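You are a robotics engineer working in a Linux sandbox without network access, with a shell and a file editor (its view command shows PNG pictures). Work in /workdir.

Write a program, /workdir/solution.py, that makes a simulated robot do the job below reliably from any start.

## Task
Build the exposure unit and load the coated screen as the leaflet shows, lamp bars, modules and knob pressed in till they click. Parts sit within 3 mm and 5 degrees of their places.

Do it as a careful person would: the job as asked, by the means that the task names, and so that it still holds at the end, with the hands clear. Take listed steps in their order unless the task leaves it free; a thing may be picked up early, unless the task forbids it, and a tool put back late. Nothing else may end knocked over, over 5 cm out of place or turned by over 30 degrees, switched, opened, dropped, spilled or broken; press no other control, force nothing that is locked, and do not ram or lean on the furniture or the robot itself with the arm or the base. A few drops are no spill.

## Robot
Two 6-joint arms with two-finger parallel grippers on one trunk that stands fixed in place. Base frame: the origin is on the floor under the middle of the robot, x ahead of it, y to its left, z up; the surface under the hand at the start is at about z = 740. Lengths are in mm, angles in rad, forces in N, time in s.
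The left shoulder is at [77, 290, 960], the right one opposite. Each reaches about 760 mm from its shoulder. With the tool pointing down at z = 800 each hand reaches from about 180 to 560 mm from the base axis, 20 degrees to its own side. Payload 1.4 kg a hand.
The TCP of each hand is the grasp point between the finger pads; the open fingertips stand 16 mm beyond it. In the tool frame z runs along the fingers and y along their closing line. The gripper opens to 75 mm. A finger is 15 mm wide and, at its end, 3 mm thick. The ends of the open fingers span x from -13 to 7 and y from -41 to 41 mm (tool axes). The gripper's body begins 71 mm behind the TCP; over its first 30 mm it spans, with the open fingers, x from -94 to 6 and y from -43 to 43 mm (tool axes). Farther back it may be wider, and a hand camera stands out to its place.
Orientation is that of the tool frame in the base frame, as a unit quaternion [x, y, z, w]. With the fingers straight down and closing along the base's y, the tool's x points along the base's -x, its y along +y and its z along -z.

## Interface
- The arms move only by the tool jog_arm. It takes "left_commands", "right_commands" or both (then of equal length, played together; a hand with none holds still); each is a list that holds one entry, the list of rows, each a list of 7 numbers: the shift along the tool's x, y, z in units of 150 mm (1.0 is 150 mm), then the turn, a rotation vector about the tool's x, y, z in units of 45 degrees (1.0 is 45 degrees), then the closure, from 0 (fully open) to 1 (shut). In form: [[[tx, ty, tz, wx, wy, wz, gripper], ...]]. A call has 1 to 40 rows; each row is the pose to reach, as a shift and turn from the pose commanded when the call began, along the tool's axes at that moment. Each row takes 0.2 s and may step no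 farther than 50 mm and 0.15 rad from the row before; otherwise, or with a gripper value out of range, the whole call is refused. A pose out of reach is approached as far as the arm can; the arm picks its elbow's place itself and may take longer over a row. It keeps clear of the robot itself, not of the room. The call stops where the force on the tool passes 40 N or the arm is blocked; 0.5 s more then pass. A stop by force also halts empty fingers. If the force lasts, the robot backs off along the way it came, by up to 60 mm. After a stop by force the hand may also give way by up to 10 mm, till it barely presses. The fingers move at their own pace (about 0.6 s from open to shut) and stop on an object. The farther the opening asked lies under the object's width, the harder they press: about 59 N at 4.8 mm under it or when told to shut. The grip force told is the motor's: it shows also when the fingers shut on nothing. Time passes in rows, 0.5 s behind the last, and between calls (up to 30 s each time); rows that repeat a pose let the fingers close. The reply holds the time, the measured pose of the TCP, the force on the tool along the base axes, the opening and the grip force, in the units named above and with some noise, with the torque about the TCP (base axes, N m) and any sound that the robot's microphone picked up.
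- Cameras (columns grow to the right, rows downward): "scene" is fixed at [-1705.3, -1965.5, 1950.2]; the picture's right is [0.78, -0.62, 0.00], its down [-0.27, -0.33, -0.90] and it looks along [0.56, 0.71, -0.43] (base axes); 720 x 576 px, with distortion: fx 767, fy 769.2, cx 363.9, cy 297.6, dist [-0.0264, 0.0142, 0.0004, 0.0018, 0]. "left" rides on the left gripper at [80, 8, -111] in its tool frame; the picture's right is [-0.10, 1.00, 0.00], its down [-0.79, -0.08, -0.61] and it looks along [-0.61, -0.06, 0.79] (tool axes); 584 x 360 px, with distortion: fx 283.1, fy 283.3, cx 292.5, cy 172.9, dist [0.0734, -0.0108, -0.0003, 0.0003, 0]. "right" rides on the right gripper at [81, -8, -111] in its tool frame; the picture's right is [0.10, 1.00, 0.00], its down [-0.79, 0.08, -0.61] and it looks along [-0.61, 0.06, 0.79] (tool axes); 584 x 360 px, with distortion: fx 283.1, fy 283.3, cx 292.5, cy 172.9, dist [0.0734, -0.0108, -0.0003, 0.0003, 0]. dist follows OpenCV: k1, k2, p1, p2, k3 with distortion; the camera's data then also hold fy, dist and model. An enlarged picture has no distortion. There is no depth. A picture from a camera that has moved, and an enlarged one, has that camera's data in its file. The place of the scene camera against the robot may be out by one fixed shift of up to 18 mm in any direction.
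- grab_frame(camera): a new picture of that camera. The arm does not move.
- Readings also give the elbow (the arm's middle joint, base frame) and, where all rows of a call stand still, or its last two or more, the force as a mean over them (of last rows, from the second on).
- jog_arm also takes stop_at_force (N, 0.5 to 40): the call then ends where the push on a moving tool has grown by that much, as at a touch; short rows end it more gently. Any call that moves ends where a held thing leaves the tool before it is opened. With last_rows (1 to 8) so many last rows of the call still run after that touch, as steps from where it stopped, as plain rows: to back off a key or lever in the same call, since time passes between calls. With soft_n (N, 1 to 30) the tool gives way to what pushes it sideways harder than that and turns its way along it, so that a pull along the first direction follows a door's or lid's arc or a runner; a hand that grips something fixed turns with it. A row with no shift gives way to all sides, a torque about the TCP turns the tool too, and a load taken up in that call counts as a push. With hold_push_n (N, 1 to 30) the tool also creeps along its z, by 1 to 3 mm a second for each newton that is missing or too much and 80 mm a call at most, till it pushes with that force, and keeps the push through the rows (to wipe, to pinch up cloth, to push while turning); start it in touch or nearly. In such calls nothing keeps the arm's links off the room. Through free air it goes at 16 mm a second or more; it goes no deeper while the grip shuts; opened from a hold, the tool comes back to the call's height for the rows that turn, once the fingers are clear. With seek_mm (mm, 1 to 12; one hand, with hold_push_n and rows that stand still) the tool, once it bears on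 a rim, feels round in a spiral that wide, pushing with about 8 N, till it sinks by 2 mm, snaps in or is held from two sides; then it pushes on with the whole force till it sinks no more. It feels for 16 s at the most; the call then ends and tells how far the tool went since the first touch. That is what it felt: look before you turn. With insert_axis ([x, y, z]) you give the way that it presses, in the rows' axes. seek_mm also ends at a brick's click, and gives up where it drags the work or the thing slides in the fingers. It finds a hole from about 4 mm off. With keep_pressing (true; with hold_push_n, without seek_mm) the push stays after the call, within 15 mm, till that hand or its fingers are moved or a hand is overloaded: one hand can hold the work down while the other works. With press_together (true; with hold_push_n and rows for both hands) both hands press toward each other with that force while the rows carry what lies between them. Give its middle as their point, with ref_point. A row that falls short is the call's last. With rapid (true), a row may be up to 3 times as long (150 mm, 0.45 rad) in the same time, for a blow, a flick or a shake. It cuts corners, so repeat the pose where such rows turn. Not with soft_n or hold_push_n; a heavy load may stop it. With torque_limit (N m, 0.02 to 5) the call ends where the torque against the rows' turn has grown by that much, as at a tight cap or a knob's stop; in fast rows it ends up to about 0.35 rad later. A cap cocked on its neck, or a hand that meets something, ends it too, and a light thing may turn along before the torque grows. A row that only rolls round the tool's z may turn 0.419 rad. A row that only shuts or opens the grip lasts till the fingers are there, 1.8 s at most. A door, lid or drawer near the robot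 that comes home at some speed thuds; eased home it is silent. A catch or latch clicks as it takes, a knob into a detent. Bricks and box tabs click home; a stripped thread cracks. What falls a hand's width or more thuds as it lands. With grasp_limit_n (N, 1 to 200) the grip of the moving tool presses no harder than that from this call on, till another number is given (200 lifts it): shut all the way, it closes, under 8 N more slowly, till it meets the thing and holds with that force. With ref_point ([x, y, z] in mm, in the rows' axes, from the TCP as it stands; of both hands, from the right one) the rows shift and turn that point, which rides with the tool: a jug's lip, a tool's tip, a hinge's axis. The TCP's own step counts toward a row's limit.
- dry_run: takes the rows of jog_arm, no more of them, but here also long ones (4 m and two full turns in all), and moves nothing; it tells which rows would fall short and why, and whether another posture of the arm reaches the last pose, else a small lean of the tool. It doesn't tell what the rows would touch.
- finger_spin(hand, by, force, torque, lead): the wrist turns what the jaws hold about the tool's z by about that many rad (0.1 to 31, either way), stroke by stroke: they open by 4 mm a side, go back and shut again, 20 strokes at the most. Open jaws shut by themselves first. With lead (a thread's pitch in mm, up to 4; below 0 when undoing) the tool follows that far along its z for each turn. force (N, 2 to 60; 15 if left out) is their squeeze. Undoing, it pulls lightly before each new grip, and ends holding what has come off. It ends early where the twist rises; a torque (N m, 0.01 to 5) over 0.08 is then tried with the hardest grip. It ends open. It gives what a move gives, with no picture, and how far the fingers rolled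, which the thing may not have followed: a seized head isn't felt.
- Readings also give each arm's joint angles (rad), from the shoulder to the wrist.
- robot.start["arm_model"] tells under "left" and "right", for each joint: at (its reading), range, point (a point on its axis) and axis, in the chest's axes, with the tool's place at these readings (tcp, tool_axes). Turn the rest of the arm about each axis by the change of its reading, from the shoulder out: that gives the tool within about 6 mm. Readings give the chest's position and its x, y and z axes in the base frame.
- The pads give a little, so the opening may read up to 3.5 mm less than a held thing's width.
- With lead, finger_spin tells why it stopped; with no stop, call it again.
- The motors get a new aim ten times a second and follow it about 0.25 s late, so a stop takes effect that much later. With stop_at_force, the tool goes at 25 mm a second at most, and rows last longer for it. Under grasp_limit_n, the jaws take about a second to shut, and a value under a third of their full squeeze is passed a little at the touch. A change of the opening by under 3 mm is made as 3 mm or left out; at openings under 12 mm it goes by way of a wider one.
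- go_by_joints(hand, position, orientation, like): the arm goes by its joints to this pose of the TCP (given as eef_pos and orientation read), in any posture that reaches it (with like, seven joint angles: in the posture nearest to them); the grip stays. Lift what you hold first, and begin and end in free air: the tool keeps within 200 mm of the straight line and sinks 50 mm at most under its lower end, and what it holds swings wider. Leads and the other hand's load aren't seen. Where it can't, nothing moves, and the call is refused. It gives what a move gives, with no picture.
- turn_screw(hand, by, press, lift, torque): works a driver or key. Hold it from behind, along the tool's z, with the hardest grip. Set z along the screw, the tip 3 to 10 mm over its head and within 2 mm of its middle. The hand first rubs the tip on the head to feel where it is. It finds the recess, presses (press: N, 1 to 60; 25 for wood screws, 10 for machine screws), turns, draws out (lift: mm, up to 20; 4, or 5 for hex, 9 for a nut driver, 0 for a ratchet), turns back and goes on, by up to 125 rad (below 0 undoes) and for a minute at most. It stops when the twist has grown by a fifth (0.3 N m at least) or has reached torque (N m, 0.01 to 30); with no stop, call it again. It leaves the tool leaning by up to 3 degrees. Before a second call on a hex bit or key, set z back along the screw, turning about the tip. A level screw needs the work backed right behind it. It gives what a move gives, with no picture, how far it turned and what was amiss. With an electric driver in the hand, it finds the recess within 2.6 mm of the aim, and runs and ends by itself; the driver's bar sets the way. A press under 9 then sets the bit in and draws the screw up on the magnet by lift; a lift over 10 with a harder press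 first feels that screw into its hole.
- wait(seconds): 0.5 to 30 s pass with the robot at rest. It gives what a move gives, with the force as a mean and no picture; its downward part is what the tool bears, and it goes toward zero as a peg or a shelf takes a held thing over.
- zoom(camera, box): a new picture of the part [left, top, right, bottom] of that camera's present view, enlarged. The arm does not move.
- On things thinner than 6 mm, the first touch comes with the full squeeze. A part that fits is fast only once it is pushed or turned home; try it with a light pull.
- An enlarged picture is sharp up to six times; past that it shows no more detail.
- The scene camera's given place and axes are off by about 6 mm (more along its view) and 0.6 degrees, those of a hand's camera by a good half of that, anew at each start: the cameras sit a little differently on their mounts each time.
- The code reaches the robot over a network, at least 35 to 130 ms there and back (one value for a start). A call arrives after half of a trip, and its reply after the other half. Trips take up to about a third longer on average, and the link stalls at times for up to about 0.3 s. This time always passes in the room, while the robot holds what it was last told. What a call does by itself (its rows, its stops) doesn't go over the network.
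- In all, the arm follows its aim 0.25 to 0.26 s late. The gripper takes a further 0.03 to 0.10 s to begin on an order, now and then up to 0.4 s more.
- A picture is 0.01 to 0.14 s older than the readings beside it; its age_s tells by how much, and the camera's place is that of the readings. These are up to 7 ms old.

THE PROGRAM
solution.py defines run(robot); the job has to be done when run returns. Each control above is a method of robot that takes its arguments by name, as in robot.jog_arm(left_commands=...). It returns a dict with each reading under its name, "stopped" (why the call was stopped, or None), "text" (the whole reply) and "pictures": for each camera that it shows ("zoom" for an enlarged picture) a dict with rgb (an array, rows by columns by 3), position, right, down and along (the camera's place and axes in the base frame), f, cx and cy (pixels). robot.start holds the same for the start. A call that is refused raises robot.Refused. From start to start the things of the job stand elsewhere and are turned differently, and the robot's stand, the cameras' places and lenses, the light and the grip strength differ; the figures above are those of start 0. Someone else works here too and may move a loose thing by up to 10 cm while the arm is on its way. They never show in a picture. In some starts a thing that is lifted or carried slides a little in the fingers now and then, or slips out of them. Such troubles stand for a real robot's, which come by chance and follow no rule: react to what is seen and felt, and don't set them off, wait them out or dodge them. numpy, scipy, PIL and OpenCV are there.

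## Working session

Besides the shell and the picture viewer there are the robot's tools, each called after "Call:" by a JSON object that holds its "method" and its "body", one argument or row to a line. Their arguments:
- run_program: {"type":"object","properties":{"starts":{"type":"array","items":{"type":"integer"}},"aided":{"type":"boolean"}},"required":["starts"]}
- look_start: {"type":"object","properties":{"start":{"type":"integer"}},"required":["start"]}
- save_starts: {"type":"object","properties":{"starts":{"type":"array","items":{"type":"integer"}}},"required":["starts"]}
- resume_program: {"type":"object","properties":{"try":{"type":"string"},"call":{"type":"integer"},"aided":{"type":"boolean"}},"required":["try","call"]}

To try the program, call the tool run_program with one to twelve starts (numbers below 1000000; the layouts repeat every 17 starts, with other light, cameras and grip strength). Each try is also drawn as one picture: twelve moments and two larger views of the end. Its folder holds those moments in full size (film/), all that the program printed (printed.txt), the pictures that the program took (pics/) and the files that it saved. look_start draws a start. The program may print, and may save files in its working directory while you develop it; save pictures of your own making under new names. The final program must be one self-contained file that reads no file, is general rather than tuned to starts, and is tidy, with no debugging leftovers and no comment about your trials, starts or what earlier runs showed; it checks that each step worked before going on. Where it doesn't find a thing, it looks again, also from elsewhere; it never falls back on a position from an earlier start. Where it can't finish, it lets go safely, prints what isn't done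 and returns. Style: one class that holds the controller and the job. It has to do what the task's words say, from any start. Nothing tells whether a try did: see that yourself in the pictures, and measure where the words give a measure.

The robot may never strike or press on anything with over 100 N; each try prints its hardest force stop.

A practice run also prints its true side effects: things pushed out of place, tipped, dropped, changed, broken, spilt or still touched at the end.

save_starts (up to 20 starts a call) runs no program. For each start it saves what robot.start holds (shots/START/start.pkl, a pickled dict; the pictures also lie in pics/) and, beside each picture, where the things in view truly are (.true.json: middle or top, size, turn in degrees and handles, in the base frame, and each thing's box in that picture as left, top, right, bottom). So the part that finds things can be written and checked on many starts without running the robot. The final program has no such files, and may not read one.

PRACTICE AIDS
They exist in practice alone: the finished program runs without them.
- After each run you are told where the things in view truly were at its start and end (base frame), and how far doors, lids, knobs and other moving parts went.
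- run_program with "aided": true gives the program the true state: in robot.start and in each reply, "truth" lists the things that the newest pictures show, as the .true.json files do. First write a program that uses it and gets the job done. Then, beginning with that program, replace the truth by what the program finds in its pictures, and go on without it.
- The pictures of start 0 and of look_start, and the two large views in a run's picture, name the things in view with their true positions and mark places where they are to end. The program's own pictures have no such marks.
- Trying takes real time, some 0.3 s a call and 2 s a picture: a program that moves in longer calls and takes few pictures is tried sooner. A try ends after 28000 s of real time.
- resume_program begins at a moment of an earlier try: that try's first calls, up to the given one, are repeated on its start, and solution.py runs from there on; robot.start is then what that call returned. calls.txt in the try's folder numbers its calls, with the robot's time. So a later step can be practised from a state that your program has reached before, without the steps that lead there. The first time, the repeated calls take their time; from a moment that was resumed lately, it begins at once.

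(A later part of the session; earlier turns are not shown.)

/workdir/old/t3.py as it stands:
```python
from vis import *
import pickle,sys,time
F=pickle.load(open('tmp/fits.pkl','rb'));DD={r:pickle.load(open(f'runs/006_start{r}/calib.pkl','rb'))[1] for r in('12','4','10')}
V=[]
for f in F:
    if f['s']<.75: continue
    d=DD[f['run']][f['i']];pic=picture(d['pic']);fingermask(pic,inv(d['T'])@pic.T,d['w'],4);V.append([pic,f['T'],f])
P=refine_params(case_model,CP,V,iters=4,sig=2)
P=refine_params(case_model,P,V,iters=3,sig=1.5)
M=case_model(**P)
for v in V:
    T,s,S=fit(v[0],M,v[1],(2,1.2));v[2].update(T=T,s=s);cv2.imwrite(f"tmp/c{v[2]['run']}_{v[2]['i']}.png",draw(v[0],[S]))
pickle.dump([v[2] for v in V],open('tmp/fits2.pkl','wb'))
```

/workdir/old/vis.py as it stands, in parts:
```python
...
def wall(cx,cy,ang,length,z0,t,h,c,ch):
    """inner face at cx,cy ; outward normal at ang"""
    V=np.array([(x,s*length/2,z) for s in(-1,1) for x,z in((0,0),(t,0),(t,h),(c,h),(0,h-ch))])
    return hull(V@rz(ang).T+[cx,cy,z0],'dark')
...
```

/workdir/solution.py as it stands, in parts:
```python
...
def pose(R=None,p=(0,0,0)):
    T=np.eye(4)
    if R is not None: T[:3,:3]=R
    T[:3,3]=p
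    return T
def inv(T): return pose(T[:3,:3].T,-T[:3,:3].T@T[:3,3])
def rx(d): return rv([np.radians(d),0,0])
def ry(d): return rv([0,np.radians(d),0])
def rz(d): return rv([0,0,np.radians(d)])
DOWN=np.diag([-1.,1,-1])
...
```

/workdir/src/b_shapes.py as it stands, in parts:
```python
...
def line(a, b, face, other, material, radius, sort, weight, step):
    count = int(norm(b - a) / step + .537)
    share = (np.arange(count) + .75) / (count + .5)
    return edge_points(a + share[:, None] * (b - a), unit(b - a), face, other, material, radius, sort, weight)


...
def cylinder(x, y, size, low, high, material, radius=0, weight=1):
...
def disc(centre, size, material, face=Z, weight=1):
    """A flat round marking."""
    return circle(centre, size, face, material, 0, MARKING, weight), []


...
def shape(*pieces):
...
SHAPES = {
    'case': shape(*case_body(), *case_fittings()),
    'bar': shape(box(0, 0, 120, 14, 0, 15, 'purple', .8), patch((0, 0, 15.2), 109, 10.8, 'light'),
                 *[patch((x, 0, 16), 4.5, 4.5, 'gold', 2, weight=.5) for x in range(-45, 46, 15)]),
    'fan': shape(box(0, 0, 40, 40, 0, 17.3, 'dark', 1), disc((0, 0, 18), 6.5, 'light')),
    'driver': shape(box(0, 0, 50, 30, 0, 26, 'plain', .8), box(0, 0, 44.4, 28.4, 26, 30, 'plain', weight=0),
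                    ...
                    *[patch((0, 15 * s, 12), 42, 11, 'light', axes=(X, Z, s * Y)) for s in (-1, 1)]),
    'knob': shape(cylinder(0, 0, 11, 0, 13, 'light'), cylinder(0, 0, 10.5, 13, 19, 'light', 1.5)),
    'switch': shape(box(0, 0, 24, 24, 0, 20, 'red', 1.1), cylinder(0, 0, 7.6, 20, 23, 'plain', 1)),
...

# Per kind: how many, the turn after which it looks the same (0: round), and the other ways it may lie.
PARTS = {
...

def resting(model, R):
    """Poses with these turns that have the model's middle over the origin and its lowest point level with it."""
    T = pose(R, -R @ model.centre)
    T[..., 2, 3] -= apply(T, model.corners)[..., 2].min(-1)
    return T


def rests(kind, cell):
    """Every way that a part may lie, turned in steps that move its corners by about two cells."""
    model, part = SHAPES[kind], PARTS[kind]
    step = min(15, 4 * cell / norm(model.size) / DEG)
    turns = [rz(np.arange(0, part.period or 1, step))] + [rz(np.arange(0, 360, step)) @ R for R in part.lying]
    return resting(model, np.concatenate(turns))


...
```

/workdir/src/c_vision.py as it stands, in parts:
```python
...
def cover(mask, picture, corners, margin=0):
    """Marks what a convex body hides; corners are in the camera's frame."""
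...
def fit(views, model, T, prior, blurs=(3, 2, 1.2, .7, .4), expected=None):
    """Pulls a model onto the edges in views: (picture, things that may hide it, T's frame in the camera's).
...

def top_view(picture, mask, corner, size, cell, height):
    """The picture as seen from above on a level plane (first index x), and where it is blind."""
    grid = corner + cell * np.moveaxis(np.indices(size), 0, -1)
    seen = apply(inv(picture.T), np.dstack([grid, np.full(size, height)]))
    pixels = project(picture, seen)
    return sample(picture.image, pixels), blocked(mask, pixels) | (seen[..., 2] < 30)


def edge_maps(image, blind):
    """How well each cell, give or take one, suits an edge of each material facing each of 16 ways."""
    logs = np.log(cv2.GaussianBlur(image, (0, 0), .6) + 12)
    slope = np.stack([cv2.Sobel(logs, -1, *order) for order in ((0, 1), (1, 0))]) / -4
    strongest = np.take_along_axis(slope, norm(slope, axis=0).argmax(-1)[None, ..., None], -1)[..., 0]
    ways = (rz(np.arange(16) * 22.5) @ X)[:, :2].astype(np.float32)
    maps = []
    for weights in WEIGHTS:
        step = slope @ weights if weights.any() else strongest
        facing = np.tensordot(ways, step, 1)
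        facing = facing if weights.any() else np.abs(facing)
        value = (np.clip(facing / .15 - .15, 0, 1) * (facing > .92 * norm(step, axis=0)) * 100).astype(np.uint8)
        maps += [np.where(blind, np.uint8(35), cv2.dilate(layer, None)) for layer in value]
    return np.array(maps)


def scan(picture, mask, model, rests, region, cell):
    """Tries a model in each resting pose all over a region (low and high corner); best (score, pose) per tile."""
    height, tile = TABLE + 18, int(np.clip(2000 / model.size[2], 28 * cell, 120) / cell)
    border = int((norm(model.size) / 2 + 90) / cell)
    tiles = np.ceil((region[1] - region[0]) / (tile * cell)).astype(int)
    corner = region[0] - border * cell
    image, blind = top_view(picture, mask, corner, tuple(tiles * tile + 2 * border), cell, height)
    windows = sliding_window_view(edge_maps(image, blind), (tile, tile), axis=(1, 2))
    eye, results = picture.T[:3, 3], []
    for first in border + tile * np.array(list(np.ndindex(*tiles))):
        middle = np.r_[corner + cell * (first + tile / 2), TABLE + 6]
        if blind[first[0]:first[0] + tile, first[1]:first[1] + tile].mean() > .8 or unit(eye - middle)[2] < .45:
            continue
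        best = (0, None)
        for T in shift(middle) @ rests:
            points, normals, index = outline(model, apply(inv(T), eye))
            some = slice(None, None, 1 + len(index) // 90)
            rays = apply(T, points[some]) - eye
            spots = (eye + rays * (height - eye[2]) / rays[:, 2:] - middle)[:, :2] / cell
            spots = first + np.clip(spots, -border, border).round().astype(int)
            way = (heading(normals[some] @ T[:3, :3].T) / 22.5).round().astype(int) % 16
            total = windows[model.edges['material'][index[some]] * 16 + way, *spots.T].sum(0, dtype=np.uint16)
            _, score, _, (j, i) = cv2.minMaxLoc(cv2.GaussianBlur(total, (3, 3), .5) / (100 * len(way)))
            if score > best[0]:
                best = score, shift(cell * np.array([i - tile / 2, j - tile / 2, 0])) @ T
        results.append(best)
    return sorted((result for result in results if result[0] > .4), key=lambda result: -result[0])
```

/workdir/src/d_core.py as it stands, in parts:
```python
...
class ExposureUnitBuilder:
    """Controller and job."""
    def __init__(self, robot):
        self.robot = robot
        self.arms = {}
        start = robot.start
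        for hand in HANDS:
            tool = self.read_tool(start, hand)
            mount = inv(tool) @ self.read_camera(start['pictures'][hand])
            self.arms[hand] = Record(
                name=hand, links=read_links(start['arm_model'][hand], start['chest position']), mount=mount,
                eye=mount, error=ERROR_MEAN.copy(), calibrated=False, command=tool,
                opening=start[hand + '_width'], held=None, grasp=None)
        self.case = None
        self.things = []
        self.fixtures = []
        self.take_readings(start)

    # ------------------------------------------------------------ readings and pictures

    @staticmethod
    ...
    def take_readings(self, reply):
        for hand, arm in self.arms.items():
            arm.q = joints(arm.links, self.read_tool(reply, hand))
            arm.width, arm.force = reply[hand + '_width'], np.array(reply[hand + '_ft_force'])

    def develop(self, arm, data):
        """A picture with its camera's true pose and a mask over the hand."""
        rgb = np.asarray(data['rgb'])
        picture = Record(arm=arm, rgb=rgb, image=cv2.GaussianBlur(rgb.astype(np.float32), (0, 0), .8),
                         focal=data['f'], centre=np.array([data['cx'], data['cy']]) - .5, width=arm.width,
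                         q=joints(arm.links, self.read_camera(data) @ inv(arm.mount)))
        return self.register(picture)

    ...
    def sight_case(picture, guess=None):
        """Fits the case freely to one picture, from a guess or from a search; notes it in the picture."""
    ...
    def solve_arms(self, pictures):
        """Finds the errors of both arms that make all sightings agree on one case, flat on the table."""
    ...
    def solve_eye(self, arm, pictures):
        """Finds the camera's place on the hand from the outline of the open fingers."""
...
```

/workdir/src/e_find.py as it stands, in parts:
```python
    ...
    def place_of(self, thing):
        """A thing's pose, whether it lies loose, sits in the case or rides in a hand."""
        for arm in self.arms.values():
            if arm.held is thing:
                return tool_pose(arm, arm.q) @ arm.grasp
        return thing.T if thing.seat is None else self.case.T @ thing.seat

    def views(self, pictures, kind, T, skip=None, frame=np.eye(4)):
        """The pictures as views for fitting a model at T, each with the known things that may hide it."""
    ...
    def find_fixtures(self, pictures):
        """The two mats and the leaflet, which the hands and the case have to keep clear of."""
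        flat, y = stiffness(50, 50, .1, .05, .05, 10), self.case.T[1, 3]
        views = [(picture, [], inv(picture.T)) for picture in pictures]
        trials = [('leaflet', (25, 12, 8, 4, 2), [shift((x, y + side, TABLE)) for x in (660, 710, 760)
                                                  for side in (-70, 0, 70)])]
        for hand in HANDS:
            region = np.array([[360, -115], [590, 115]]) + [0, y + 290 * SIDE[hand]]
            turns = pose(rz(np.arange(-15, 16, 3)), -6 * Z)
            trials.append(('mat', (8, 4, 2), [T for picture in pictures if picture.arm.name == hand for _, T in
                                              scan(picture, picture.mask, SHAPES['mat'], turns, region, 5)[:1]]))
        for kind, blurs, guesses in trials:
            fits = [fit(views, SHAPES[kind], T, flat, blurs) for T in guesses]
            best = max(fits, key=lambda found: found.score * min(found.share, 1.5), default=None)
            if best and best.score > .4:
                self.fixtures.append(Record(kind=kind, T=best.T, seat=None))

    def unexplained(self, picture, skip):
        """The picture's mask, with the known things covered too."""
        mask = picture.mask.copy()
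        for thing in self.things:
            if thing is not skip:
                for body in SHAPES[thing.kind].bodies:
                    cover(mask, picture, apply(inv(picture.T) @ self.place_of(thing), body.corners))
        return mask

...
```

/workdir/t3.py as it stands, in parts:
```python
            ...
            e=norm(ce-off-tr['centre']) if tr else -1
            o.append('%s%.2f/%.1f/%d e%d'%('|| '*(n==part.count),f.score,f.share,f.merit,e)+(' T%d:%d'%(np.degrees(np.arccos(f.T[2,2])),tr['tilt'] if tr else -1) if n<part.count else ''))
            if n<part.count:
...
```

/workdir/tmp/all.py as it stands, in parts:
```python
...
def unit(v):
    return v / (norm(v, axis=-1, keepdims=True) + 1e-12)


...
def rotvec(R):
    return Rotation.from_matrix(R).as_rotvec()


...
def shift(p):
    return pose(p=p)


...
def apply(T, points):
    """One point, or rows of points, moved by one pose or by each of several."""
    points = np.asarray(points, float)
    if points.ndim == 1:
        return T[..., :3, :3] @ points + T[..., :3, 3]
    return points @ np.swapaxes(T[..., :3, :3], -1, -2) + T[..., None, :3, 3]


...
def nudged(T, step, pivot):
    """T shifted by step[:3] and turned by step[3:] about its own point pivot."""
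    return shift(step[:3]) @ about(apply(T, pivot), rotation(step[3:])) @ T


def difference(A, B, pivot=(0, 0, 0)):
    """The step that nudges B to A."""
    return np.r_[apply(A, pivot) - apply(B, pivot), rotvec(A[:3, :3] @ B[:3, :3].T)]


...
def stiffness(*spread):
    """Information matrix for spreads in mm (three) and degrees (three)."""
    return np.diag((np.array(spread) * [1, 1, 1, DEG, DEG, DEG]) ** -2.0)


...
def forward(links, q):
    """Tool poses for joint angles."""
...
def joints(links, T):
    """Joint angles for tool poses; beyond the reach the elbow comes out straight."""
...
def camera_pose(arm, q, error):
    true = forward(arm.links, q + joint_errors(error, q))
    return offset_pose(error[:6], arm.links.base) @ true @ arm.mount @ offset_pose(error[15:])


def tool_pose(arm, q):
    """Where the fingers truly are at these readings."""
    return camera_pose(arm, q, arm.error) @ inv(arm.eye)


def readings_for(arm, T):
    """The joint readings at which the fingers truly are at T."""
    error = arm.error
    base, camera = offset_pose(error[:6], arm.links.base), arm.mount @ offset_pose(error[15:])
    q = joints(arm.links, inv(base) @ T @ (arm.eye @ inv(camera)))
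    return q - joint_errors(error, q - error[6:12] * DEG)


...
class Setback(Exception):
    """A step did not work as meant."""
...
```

View /workdir/m2.png

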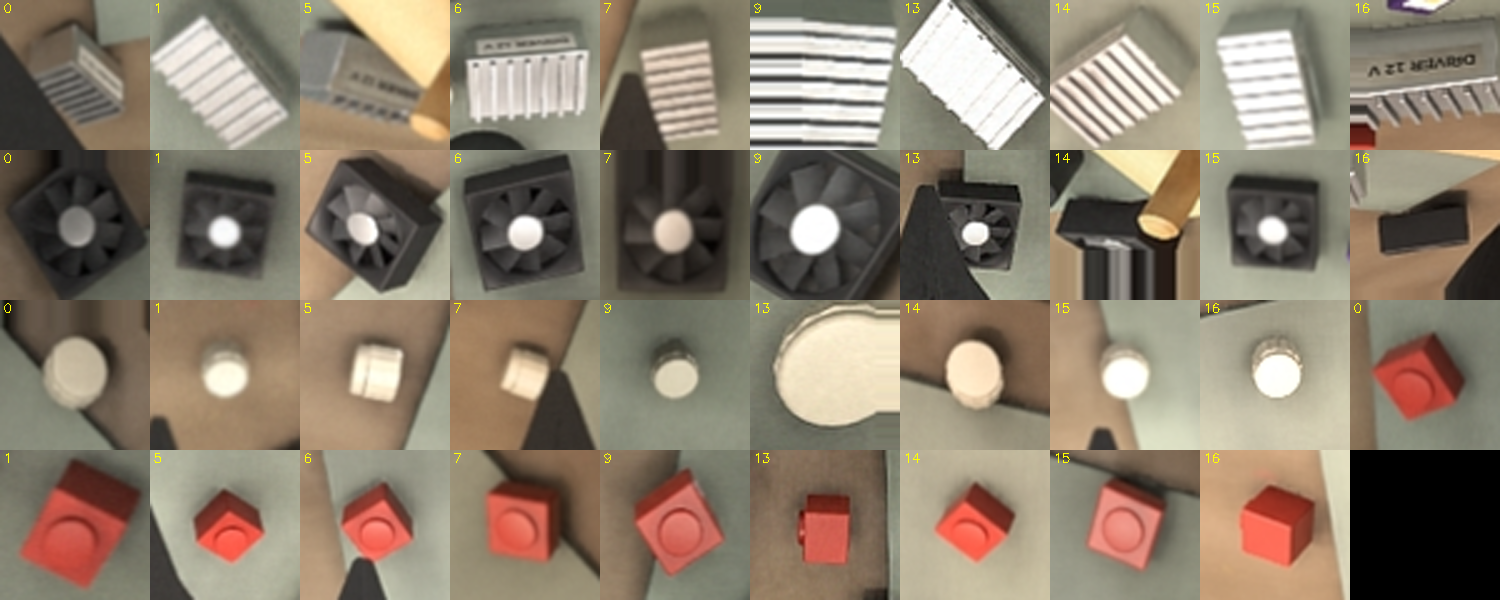

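```bash
cd /workdir && python3 - <<'E'
p='src/b_shapes.py';s=open(p).read()
i=s.index("# Per kind:");j=s.index("def resting")
s=s[:i]+'''# Ranges of brightness, red over green and blue over green, in logs and against the mats' colour.
PINK, RED = ((-1.5, .5), (.4, 2), (.08, 1)), ((-1.5, .5), (.4, 2), (-.4, .15))
PURPLE, WHITE = ((-1.6, .5), (0, .65), (.2, 1.5)), ((.15, 2), (-.04, .16), (-.02, .3))
BLACK, GREY = ((-3, -.4), (-.02, .19), (-.08, .14)), ((-.9, 2), (-.03, .12), (.02, .22))
PLY, CREAM = ((-.1, 2), (-.03, .35), (-.45, -.06)), ((-.35, 2), (.02, .14), (-.07, .1))

# Per kind: how many, the turn after which it looks the same (0: round), other ways that it may lie, its colours.
PARTS = {
    'screen': Record(count=1, period=180, lying=[], colours=[PINK]),
    'pad': Record(count=1, period=180, lying=[], colours=[PLY, BLACK, WHITE]),
    'bar': Record(count=4, period=180, lying=[rx(90)], colours=[PURPLE, WHITE]),
    'pane': Record(count=1, period=180, lying=[], colours=[GREY]),
    'weight': Record(count=1, period=0, lying=[], colours=[BLACK]),
    'fan': Record(count=1, period=90, lying=[], colours=[BLACK]),
    'switch': Record(count=1, period=90, lying=[rx(90)], colours=[RED]),
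    'post': Record(count=4, period=0, lying=[rx(90), rx(52), rx(36)], colours=[BLACK]),
    'driver': Record(count=1, period=180, lying=[], colours=[GREY, CREAM]),
    'knob': Record(count=1, period=0, lying=[rx(90)], colours=[CREAM, WHITE]),
}


'''+s[j:]
s=s.replace("colours=[PINK]","colours=[PINK, PLY]")
s=s.replace("""shape(cylinder(0, 0, 11, 0, 13, 'light'), cylinder(0, 0, 10.5, 13, 19, 'light', 1.5))""","""shape(cylinder(0, 0, 11, 0, 13, 'plain'), cylinder(0, 0, 10.5, 13, 19, 'plain', 1.5),
                  disc((0, 0, 19), 9.8, 'light'))""")
open(p,'w').write(s)
p='src/c_vision.py';s=open(p).read()
s=s.replace('''def top_view(picture, mask, corner, size, cell, height):''','''def coloured(image, reference, colours):
    """Where an image has one of these colours."""
    red, green, blue = np.moveaxis(np.log((image + 6) / (reference + 6)), -1, 0)
    values = np.stack([(red + green + blue) / 3, red - green, blue - green], axis=-1)[..., None, :]
    low, high = np.moveaxis(colours, -1, 0)
    return ((values > low) & (values < high)).all(-1).any(-1)


def silhouette(picture, model, T):
    mask = np.zeros_like(picture.mask)
    for body in model.bodies:
        cover(mask, picture, apply(inv(picture.T) @ T, body.corners))
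    return mask


def top_view(picture, mask, corner, size, cell, height):''')
s=s.replace("def edge_maps(image, blind):","def edge_maps(image, blind, wanted):").replace("norm(step, axis=0)) * 100)","norm(step, axis=0)) * wanted)")
s=s.replace("def scan(picture, mask, model, rests, region, cell):","def scan(picture, mask, model, rests, region, cell, colours=None):")
s=s.replace('''    windows = sliding_window_view(edge_maps(image, blind), (tile, tile), axis=(1, 2))
''','''    wanted = np.full(blind.shape, 100, np.uint8)
    if colours:
        wanted *= coloured(image, picture.arm.mat_colour, colours) & ~blind
        wanted = cv2.dilate(cv2.erode(wanted, np.ones((2, 2))), np.ones((7, 7)))
    windows = sliding_window_view(edge_maps(image, blind, wanted), (tile, tile), axis=(1, 2))
''')
s=s.replace('''        if blind[first[0]:first[0] + tile, first[1]:first[1] + tile].mean() > .8 or unit(eye - middle)[2] < .45:
''','''        square = np.s_[first[0]:first[0] + tile, first[1]:first[1] + tile]
        if blind[square].mean() > .9 or unit(eye - middle)[2] < .45 or (cell < 3 and not wanted[square].any()):
''')
s+='''# ---------------------------------------------------------------- height maps

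MAP_CORNER, MAP_SIZE, MAP_CELL = np.array([100, -800]), (420, 900), 2.0


def map_index(points):
    index = np.clip((points[..., :2] - MAP_CORNER) / MAP_CELL + .5, 0, np.subtract(MAP_SIZE, 1)).astype(int)
    return index[..., 0], index[..., 1]


def height_map(placed):
    """The top surface of the table with these (model, pose) on it."""
    heights = np.full(MAP_SIZE, TABLE, np.float32)
    for model, T in placed:
        for body in model.bodies:
            area = tuple(slice(index.min(), index.max() + 1) for index in map_index(apply(T, body.corners)))
            planes = body.planes @ inv(T)
            slope = np.where(np.abs(planes[:, 2]) < 1e-4, 1e-4, planes[:, 2])
            level = -((MAP_CORNER + MAP_CELL * np.moveaxis(np.mgrid[area], 0, -1)) @ planes[:, :2].T + planes[:, 3]) / slope
            top, bottom = level[..., slope > 0].min(-1), level[..., slope < 0].max(-1)
            heights[area] = np.maximum(heights[area], np.where(top >= bottom, top, 0))
    return heights


def widened(heights, radius):
    return cv2.dilate(heights, cv2.getStructuringElement(cv2.MORPH_ELLIPSE, (1 + 2 * round(radius / MAP_CELL),) * 2))


def headroom(heights, points):
    """How far the nearest of these rows of points is above the surface."""
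    return (points[..., 2] - heights[map_index(points)]).min(-1)


'''
open(p,'w').write(s)
p='src/e_find.py';s=open(p).read()
i=s.index("    def unexplained")
s=s[:i].rstrip()+'''
        mats = [fixture for fixture in self.fixtures if fixture.kind == 'mat']
        if not mats:
            raise Setback('the work mats are not in view')
        for arm in self.arms.values():
            arm.mat_colour = np.median(np.vstack([
                picture.image[silhouette(picture, SHAPES['mat'], mat.T) > picture.mask]
                for picture in pictures if picture.arm is arm for mat in mats]), axis=0)

    def surface(self, *skip):
        """The height map of all that is not in a hand or to be skipped."""
        skip = [*skip, *(arm.held for arm in self.arms.values())]
        return height_map([(SHAPES[thing.kind], self.place_of(thing)) for thing in [self.case, *self.fixtures, *self.things]
                           if not any(thing is other for other in skip)])

    def likeness(self, kind, found):
        """Discounts a fit by how little of it has the part's colours."""
        pixels = np.vstack([match.picture.image[cv2.erode(silhouette(match.picture, SHAPES[kind], found.T), None)
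                                                > match.picture.mask][::5] for match in found.matches])
        found.colour = coloured(pixels, found.matches[0].picture.arm.mat_colour, PARTS[kind].colours).sum() / (len(pixels) + 1)
        found.merit = found.merit / (found.score - .6 + 1e-9) * (found.score * min(1, .4 + found.colour) - .6)

    def search(self, pictures, kind, region, skip=None):
        """Fits of a kind of part anywhere in a region, the likeliest first and none on top of another."""
        model, part, heights = SHAPES[kind], PARTS[kind], self.surface(skip)
        cell, points = 3.5 if model.size[1] > 80 else 2, model.edges['point']
        guesses = []
        for picture in pictures:
            mask = picture.mask + sum(silhouette(picture, SHAPES[thing.kind], self.place_of(thing))
                                      for thing in self.things if thing is not skip)
            for score, T in scan(picture, mask, model, rests(kind, cell), region, cell, part.colours)[:2 + 2 * part.count]:
                ray = picture.T[:3, 3] - apply(T, model.centre)
                raised = shift(np.arange(-6, 100, 3)[:, None] * ray / ray[2]) @ T
                guesses.append((score, raised[np.argmax(headroom(heights, apply(raised, points)) > -4)]))
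        prior, fits = stiffness(10, 10, 4, 8, 8, 15), []
        solid_ground, near_ground = -widened(-heights, 4), widened(heights, 4)
        for _, T in sorted(guesses, key=lambda guess: -guess[0])[:8 + 8 * part.count]:
            found = fit(self.views(pictures, kind, T, skip), model, T, prior, (6, 4, 3, 2, 1.3))
            placed = apply(found.T, points)
            if found.matches and headroom(solid_ground, placed) > -7 and headroom(near_ground, placed) < 7:
                self.likeness(kind, found)
                fits.append(found)
        kept = []
        for found in sorted(fits, key=lambda found: -found.merit):
            if all(norm(difference(found.T, other.T, model.centre)[:3]) > 22 for other in kept):
                kept.append(found)
        return kept

'''
open(p,'w').write(s)
s=open('t3.py').read()
s=s.replace("%s%.2f/%.1f/%d e%d'%('|| '*(n==part.count),f.score,","%s%.2f/c%.2f/%.1f/%d e%d'%('|| '*(n==part.count),f.score,f.colour,").replace("0,'w')","")
open('t3.py','w').write(s)
E
python3 t3.py m.png 0 1 5 > tmp/o1 & python3 t3.py m2.png 6 13 14 >tmp/o2; wait; cat tmp/o1 tmp/o2 | grep -v '^pad\|^pane\|^switch'
```

```text
== 0 [1.03 3.71 0.  ] [('leaflet', array([662., -17.]))]
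screen 2s 0.62/c0.90/1.7/7 e1 T1:0
bar 5s 0.80/c0.91/4.8/237 e2 T0:0  0.79/c0.91/4.1/192 e1 T0:0  0.78/c0.90/3.2/139 e1 T3:0  0.73/c0.91/2.2/65 e2 T1:0  || 0.31/c0.88/0.5/-18 e72
weight 1s 0.99/c0.80/3.3/129 e3 T0:0  || 0.74/c0.85/1.0/12 e163
fan 1s 0.95/c0.91/1.1/35 e3 T4:17  || 0.50/c0.21/3.3/-90 e333
post 7s 0.95/c0.81/3.0/85 e4 T0:0  1.00/c0.96/1.8/53 e3 T83:90  0.80/c0.59/2.0/29 e79 T82:90  0.82/c0.48/2.9/24 e74 T29:90  || 0.83/c0.84/1.2/22 e10
driver 2s 0.74/c0.87/2.5/62 e5 T29:16  || 0.52/c0.65/3.0/-42 e210
knob 2s 0.97/c0.97/2.0/50 e-1 T16:-1  || 0.77/c0.62/2.2/15 e-1
== 1 [-4.03  2.04  0.  ] [('leaflet', array([688.,  41.]))]
screen 3s 0.84/c0.85/2.5/175 e1 T0:0
bar 5s 0.80/c0.94/4.9/234 e2 T1:0  1.00/c0.99/2.4/115 e4 T89:90  0.77/c0.93/2.6/107 e2 T1:0  0.63/c0.72/2.7/8 e36 T88:90  || 0.56/c0.89/2.4/-11 e4
weight 1s 0.97/c0.95/3.0/115 e4 T15:16  || 0.55/c0.42/0.4/-4 e381
fan 1s 1.00/c0.84/2.7/102 e3 T2:0  || 0.70/c0.33/2.0/-13 e377
post 7s 0.99/c0.62/5.0/154 e0 T0:0  0.95/c0.72/4.1/107 e2 T89:90  0.99/c0.69/3.0/96 e0 T0:0  0.80/c0.68/3.0/48 e30 T30:0  || 0.61/c0.69/3.2/1 e19
driver 2s 0.58/c0.71/4.5/-15 e4 T18:0  || 0.41/c0.80/3.6/-117 e233
knob 2s 0.95/c0.99/3.0/71 e-1 T36:-1  || 0.90/c0.57/2.4/27 e-1
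== 5 [-9.94  6.02  0.  ] [('leaflet', array([722., 184.]))]
screen 2s 0.69/c0.83/1.9/47 e3 T1:0
bar 4s 0.83/c0.94/4.1/227 e3 T2:0  0.75/c0.93/4.1/145 e3 T0:0  0.99/c1.00/2.4/110 e8 T75:90  0.79/c0.93/2.1/97 e4 T0:0  || 0.20/c0.20/2.1/-122 e77
weight 1s 0.92/c0.97/4.0/129 e6 T20:20
fan 1s 0.90/c0.89/3.0/84 e7 T14:18  || 0.84/c0.28/1.7/-4 e352
post 7s 0.94/c0.52/2.4/51 e2 T0:0  0.77/c0.68/2.0/24 e24 T81:0  0.71/c0.57/2.8/18 e101 T36:0  0.74/c0.46/3.1/9 e50 T38:0  || 0.65/c0.50/2.8/-1 e24
driver 2s 0.65/c0.75/1.3/7 e345 T26:19  || 0.60/c0.82/4.0/0 e7
knob 2s 0.83/c0.87/5.2/72 e7 T82:90  || 0.82/c1.00/4.0/36 e180
== 6 [ 2.99 -7.36  0.  ] [('leaflet', array([ 739., -107.]))]
screen 3s 0.88/c0.85/3.2/262 e5 T0:0
bar 4s 0.81/c0.93/4.5/235 e0 T0:0  0.80/c0.95/4.5/222 e1 T0:0  0.81/c0.92/2.8/144 e2 T1:0  0.77/c0.94/2.5/103 e1 T2:0  || 0.45/c0.59/4.0/-152 e60
weight 1s 1.00/c0.86/2.8/114 e2 T1:0
fan 1s 1.00/c0.87/2.7/102 e1 T2:0  || 0.62/c0.24/3.5/-67 e317
post 8s 0.75/c0.78/4.5/55 e16 T38:52  0.69/c0.61/4.1/29 e26 T34:52  0.59/c0.81/4.2/-1 e21 T33:37  0.58/c0.67/2.7/-3 e13 T27:0  || 0.53/c0.52/5.0/-44 e39
driver 2s 0.75/c0.79/3.0/85 e2 T11:0  || 0.59/c0.85/1.4/-1 e381
knob 2s 0.96/c0.92/2.8/65 e-1 T21:-1  || 0.77/c0.56/4.0/23 e-1
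== 13 [-0.76 -4.19  0.  ] [('leaflet', array([676.,  24.]))]
screen 2s 0.71/c0.82/1.8/55 e4 T0:0
bar 4s 0.81/c0.91/5.0/256 e0 T1:0  0.84/c0.87/4.2/248 e1 T2:0  0.81/c0.88/3.3/167 e1 T5:0  0.70/c0.78/3.2/39 e1 T125:0  || 0.37/c0.63/2.0/-110 e72
weight 1s 0.97/c0.94/2.7/103 e2 T12:18
fan 1s 0.99/c0.87/2.0/75 e3 T2:0  || 0.83/c0.54/1.0/16 e484
post 9s 0.95/c0.91/5.0/141 e1 T0:0  0.94/c0.92/4.0/108 e2 T3:0  0.94/c0.87/3.0/73 e4 T98:90  0.94/c0.92/2.0/55 e6 T5:0  || 0.67/c0.52/3.3/2 e179
driver 2s 0.59/c0.65/2.8/-3 e423 T8:0  || 0.51/c0.57/1.7/-30 e24
knob 2s 0.97/c0.79/3.0/74 e-1 T8:-1  || 0.63/c0.51/1.6/-2 e-1
== 14 [-1.93  5.15  0.  ] [('leaflet', array([738.,   6.]))]
screen 3s 0.72/c0.84/2.6/92 e4 T1:0  || 0.28/c0.57/2.8/-265 e49
bar 4s 0.78/c0.64/4.5/199 e3 T0:0  0.78/c0.77/2.9/128 e3 T2:0  0.77/c0.70/2.9/119 e3 T4:0  0.73/c0.61/2.9/94 e5 T2:0  || 0.59/c0.55/4.1/-33 e27
weight 1s 0.90/c0.93/3.2/100 e6 T1:0  || 0.54/c0.85/0.2/-1 e377
fan 1s 0.99/c0.83/2.6/95 e7 T10:14  || 0.61/c0.32/4.1/-60 e304
post 9s 0.98/c0.89/3.0/94 e3 T0:0  0.95/c0.92/2.4/66 e4 T5:0  0.78/c0.95/5.0/65 e3 T76:48  0.72/c0.82/5.0/48 e28 T35:48  || 0.85/c0.45/1.5/15 e148
driver 2s 0.68/c0.66/3.8/49 e7 T15:0  || 0.53/c0.43/4.7/-132 e266
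knob 2s 0.99/c0.86/2.0/53 e-1 T23:-1  || 0.72/c0.77/4.0/20 e-1
```

```bash
cd /workdir && python3 - <<'E'
p='src/c_vision.py';s=open(p).read()
s=s.replace("np.log((image + 6) / (reference + 6))","np.log(image / reference + .06)")
s+='''def lattice(xs, ys, zs):
    return np.stack(np.meshgrid(xs, ys, zs), axis=-1).reshape(-1, 3).astype(float)


def hand_points(opening):
    """Points on the fingers, and on the gripper's body, wrist and camera."""
    lines = [([-6, 0, 15], [6, 0, 15.5], 4), ([-6, 2.5, 14], [7, 2.5, 14], 4), ([-6, 0, 15], [-50, 0, -43], 12),
             ([8, 0, 14], [9, 0, -45], 10), ([8, 2, 14], [8, 7, -13], 6), ([8, 7, -13], [9, 23, -52], 8),
             ([-6, 2.5, 14], [-16, 7, -13], 6), ([-16, 7, -13], [-35, 23, -52], 8)]
    finger = np.vstack([np.linspace(*entry) for entry in lines]) + opening / 2 * Y
    bulk = [lattice(np.linspace(-94, 6, 6), np.linspace(-43, 43, 5), [-71]), lattice([-94], [-43, 0, 43], [-100]),
            lattice([-70, -35, 5], [-opening / 2 - 24, opening / 2 + 24], [-65]),
            lattice([66, 96], [-22, 0, 22], [-98, -125]), lattice([-129, -85, -44, 0, 41], [-32, 32], [-138, -195])]
    return np.vstack([finger, finger * [1, -1, 1]]), np.vstack(bulk)


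'''
open(p,'w').write(s)
p='src/b_shapes.py';s=open(p).read()
s=s.replace("((-3, -.4), (-.02, .19), (-.08, .14))","((-3, -.35), (-.03, .17), (-.08, .17))")
open(p,'w').write(s)
p='src/d_core.py';s=open(p).read()
s=s.replace("calibrated=False, command=tool,","calibrated=False, command=tool, trim=np.zeros(6),")
s=s.replace("        self.take_readings(start)\n","""        self.take_readings(start)
        for arm in self.arms.values():
            arm.aim = arm.q
""")
s=s.replace('''    def develop(self''','''    def snap(self, arm, point=None, radius=0):
        """A picture of the whole view, or enlarged on a ball round a point."""
        lens = self.robot.start['pictures'][arm.name]
        size = np.array(np.shape(lens['rgb'])[1::-1])
        middle = half = size / 2
        if point is not None:
            seen = apply(inv(camera_pose(arm, arm.q, arm.error)), point)
            depth = max(seen[2], 30)
            half = half * np.clip(lens['f'] * radius * norm(seen) / depth ** 2 / half[1], .2, 1)
            middle = np.clip([lens['cx'], lens['cy']] + lens['f'] * seen[:2] / depth, half, size - half)
        reply = self.robot.zoom(camera=arm.name, box=np.r_[middle - half, middle + half].round().astype(int).tolist())
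        return self.develop(arm, reply['pictures']['zoom'])

    def develop(self''')
open(p,'w').write(s)
E
cat > src/f_move.py <<'E'
    # ------------------------------------------------------------ moving

    def obstacles(self, *skip):
        heights = self.surface(*skip)
        near = widened(heights, 2)
        wide = widened(near, 4)
        return Record(heights=heights, near=near, wide=wide, far=widened(wide, 10))

    @staticmethod
    def leeway(arm, q):
        """How far the joints are from their limits and the elbow from stretching, in rad."""
        return np.minimum(np.minimum(q - arm.links.range[:, 0], arm.links.range[:, 1] - q).min(-1), q[..., 2] + .95)

    @staticmethod
    def clearance(arm, T, opening, obstacles, roomy=True):
        """Room in mm that the hand has over the things and beside the robot and the wall."""
        fingers, bulk = (apply(T, points) for points in hand_points(opening))
        x, y = bulk[..., 0], bulk[..., 1] * SIDE[arm.name]
        beside = np.min([x - 135, np.hypot(x - 60, y - 300) - 90, 660 - y, np.hypot(x - 130, y + 400) - 200], axis=(0, -1))
        return np.min([headroom(obstacles.wide if roomy else obstacles.near, fingers),
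                       headroom(obstacles.far, bulk) - 4, 3 * beside], axis=0)

    def play(self, arm, path, openings=None, **options):
        """Sends joint angles as rows; the reply comes back, and a call cut short is a setback."""
        poses = forward(arm.links, np.array(path) + arm.trim)
        openings = np.broadcast_to(arm.opening if openings is None else openings, len(poses))
        while len(poses):
            steps = inv(arm.command) @ poses[:40]
            turns = rotvec(steps[:, :3, :3])
            count = max(1, np.cumprod(norm(turns, axis=1) < 2).sum())
            rows = np.c_[steps[:, :3, 3] / 150, turns / (45 * DEG), np.clip(1 - openings[:40] / 75, 0, 1)][:count]
            reply = self.robot.jog_arm(**{arm.name + '_commands': [rows.tolist()]}, **options)
            self.take_readings(reply)
            arm.command, arm.opening = poses[count - 1], openings[count - 1]
            poses, openings = poses[count:], openings[count:]
            if reply['stopped'] or 'out of reach' in reply['text']:
                arm.command, arm.aim, arm.trim = forward(arm.links, arm.q), arm.q, np.zeros(6)
                raise Setback(f'the {arm.name} arm was stopped: {reply["stopped"] or "out of reach"}')
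        arm.aim = path[-1]
        return reply

    @staticmethod
    def sweep(arm, start, end, stride=40):
        """Evenly spaced joint angles, eased in at the end, that keep within the limits of a row."""
        poses = forward(arm.links, np.linspace(start, end, 21))
        steps = inv(poses[:-1]) @ poses[1:]
        count = 20 * max(norm(steps[:, :3, 3], axis=1).max() / stride, norm(rotvec(steps[:, :3, :3]), axis=1).max() / .12)
        share = np.cumsum([.5, *[1] * int(count), .5])
        return start + (end - start) * (share / share[-1])[:, None]

    def slide(self, arm, T, stride=12, rest=0):
        """Moves the fingers along a straight line."""
        start = tool_pose(arm, arm.aim)
        step = difference(T, start)
        count = 1 + int(max(norm(step[:3]) / stride, norm(step[3:]) / .08))
        path = readings_for(arm, np.array([nudged(start, step * min(1, k / count), (0, 0, 0))
                                           for k in range(1, count + rest + 1)]))
        if self.leeway(arm, path).min() < min(-.1, self.leeway(arm, arm.aim) - .05):
            raise Setback(f'the {arm.name} arm cannot follow a line')
        return self.play(arm, path)

    def travel(self, arm, goal):
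        """Goes to joint angles through free air, by way of raised poses where the direct way is too low."""
        obstacles, routes = self.obstacles(), []

        def raised(q, height):
            return q + np.array([0, -1, 0, 1, 0, 0]) * height / norm(forward(arm.links, q)[:2, 3] - arm.links.base[:2])

        for first, last in ((0, 0), (40, 0), (0, 40), (40, 40), (90, 40), (40, 90), (90, 90), (150, 150)):
            stops = [arm.aim, *(raised(q, height) for q, height in ((arm.aim, first), (goal, last)) if height), goal]
            stops[1:] = np.clip(stops[1:], *(arm.links.range + [.02, -.02]).T)
            poses = tool_pose(arm, np.vstack([np.linspace(a, b, 40) for a, b in zip(stops, stops[1:])]))
            room = self.clearance(arm, poses, max(arm.width, arm.opening), Record(wide=obstacles.far, far=obstacles.far))
            if arm.held:
                load = apply(poses @ arm.grasp, SHAPES[arm.held.kind].edges['point'][::3])
                room = np.min([room, headroom(obstacles.far, load), 3 * (load[..., 0].min(-1) - 125)], axis=0)
            lack = max(0, min(22, room[0] - 1, room[-1] - 1) - room.min())
            lack += 10 * (norm(np.ptp(poses[room < 15, :2, 3], axis=0)) > 25 if (room < 15).any() else 0) * (first + last < 80)
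            routes.append((lack, stops))
            if not lack:
                break
        stops = min(routes, key=lambda route: route[0])[1]
        stride = 28 if arm.held else 40
        self.play(arm, [*np.vstack([self.sweep(arm, a, b, stride) for a, b in zip(stops, stops[1:])]), stops[-1]])

    @staticmethod
    def polar(arm, bearing, reach, height, lean=0):
        """Joint angles for the fingers pointing down, at a bearing toward the arm's own side."""
        swing = rz(bearing * SIDE[arm.name])
        return joints(arm.links, pose(swing @ ry(-lean) @ DOWN, np.r_[arm.links.base[:2], height] + reach * swing @ X))

    def park(self, arm):
        goal = self.polar(arm, 35, 250, 960)
        if np.abs(goal - arm.aim).max() > .05:
            self.travel(arm, goal)

    def call_up(self, arm):
        """Gives an arm the bench to itself."""
        for other in self.arms.values():
            if other is not arm:
                self.park(other)

    def set_opening(self, arm, opening, rows=3):
        return self.play(arm, [arm.aim] * (rows + 1), np.r_[np.linspace(arm.width, opening, rows + 1)[1:], opening])

    # ------------------------------------------------------------ first look round

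    def lookouts(self, arm, point):
        """Safe postures from which the camera has a point in its free field."""
        q = np.random.default_rng(1).uniform([-1.2, -.4, -.8, -.55, -.45, -1.7], [1.2, 1, 1, .15, .45, 1.7], (40000, 6))
        q[:, 3] -= q[:, 1] + q[:, 2]
        q = np.vstack([arm.aim, q[self.leeway(arm, q) > .08]])
        T = tool_pose(arm, q)
        camera = T @ arm.eye
        seen = apply(inv(camera), point)
        ray, slope = unit(camera[:, :3, 3] - point), seen[:, :2] / np.maximum(seen[:, 2:], 1)
        good = np.flatnonzero((T[:, 2, 3] > 850) & (T[:, 2, 3] < 1000) & (ray[:, 2] > .5) & (np.abs(slope[:, 0]) < .7)
                              & (np.abs(slope[:, 1] + .28) < .16))
        good = good[self.clearance(arm, T[good], 75, self.obstacles()) > 35]
        return Record(q=q[good], ray=ray[good], slope=slope[good], distance=norm(seen[good], axis=1))

    def sweep_bench(self, arm):
        """Wide pictures of the arm's half of the bench, then of the case from postures that differ widely."""
        pictures, case = [], None
        arm.opening = 0
        for bearing, reach in ((20, 235), (-10, 235), (-42, 250), (-35, 390), (-8, 390), (18, 390)):
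            goal = self.polar(arm, bearing, reach, 1000 - reach / 6, reach / 30 - 8)
            self.play(arm, [*self.sweep(arm, arm.aim, goal), goal])
            pictures.append(self.snap(arm))
        for picture in pictures[::-1] * 2:
            if not getattr(picture, 'sighting', None):
                found = self.sight_case(picture, case)
                case = case if found is None else found
        return pictures

    def calibrate(self, arm):
        point = apply(self.case.T, SHAPES['case'].centre)
        posts = self.lookouts(arm, point)
        worth = (np.abs(posts.slope[:, 0]) < .3) * (posts.distance > 240) * posts.ray[:, 2] / posts.distance
        chosen = [worth.argmax()]
        for _ in range(6):
            apart = norm((posts.q[:, None] - posts.q[chosen]) * [1.5, 1, 1, 1, 1.3, .6], axis=2).min(1)
            chosen.append((apart * worth).argmax())
        pictures, arm.opening = [], 75
        for q in sorted(posts.q[chosen], key=lambda q: q[5]):
            self.travel(arm, q)
            pictures.append(self.snap(arm, point, 140))
            self.sight_case(pictures[-1], self.case.T)
        self.solve_eye(arm, pictures)
        return pictures

    def survey(self):
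        for arm in self.arms.values():
            self.play(arm, self.sweep(arm, arm.aim, self.polar(arm, 35, 250, 960)))
        wide, close = [], []
        for arm in self.arms.values():
            wide += self.sweep_bench(arm)
            self.play(arm, self.sweep(arm, arm.aim, self.polar(arm, 35, 250, 960)))
        if not any(picture.sighting for picture in wide):
            raise Setback('the case is not in view')
        self.solve_arms(wide)
        self.find_fixtures(wide)
        for arm in self.arms.values():
            self.call_up(arm)
            close += self.calibrate(arm)
        self.solve_arms(wide + close)
        self.find_fixtures(wide)
        return wide

E
sed -i 's/^        flat, y = stiffness(50, 50, .1, .05, .05, 10), self.case.T\[1, 3\]/&\n        self.fixtures = []/' src/e_find.py
cat > dev.py <<'E'


# ---- dev only
import pickle,time,traceback,sys
np.set_printoptions(precision=2,suppress=True,linewidth=170)
KIND={'exposure unit case':'case','lamp bar':'bar','cooling fan':'fan','lamp driver':'driver','timer knob':'knob','switch module':'switch','corner post':'post','framed glass pane':'pane','coated screen':'screen','pressure pad':'pad','ring weight':'weight'}
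class Rec:
    def __init__(s,r): s.r=r;s.start=r.start;s.Refused=r.Refused;s.n=0;s.log=[];s.t=0;s.truth={}
    def __getattr__(s,name):
        def f(**k):
            s.n+=1;r=getattr(s.r,name)(**k);s.t=r.get('time_s',s.t)
            s.log.append((name,k,{a:({c:{x:y for x,y in p.items() if x!='rgb'} for c,p in b.items()} if a=='pictures' else b) for a,b in r.items()}))
            return r
        return f
def slim(p): return Record(**{k:(v.name if k=='arm' else v) for k,v in vars(p).items() if k not in('image','mask','frame')})
E
cat > x1.py <<'E'
def run(robot):
    R=Rec(robot);B=ExposureUnitBuilder(R);t=time.process_time();out=[]
    wide=B.survey();print('survey',R.t,time.process_time()-t)
    tr=list({(t['name'],tuple(t['centre'])):t for d in [l[2] for l in R.log]+[R.start] for t in d.get('truth',[])}.values())
    c=[t for t in tr if 'case' in t['name']][0];off=B.case.T[:3,3]+19*Z-c['centre'];print(off)
    L=[(KIND[t['name']],off+t['centre'],t) for t in tr if KIND.get(t['name']) in PARTS]
    if not any(l[0]=='knob' for l in L):
        y=B.case.T[1,3]
        for f in B.search([p for p in wide if p.arm.name=='right'],'knob',np.array([[230,y-520],[770,y-150]])):
            if min(norm(f.T[:2,3]-l[1][:2])-(70 if l[0] in('pad','bar') else 25) for l in L)>0 or f.score>.93:L.append(('knob',f.T[:3,3]+9*Z,None));break
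    for h in('right','left'):
        arm=B.arms[h];B.call_up(arm)
        for kind,P,t in sorted(L,key=lambda l:l[1][0]):
            if (kind in('post','pane','screen'))!=(h=='left'):continue
            o=B.lookouts(arm,P);rays=[];pics=[]
            for k in range(3):
                cost=o.distance/150+np.abs(o.q-arm.aim).max(1)*1.5-2*np.minimum(o.ray[:,2],.85)+sum(8*np.maximum(0,.6-norm(o.ray-r,axis=1)) for r in rays)
                i=cost.argmin();rays.append(o.ray[i]);B.travel(arm,o.q[i]);pics.append(slim(B.snap(arm,P,norm(SHAPES[kind].size)/2+20)))
            out.append((kind,P,t,pics))
    print(R.t)
    pickle.dump((R.start,B.arms,B.case,B.fixtures,[slim(p) for p in wide],out,R.log),open('close.pkl','wb'))
E
cat src/*.py dev.py x1.py > solution.py; python3 -c "import solution"
```

```text
(no output)
```

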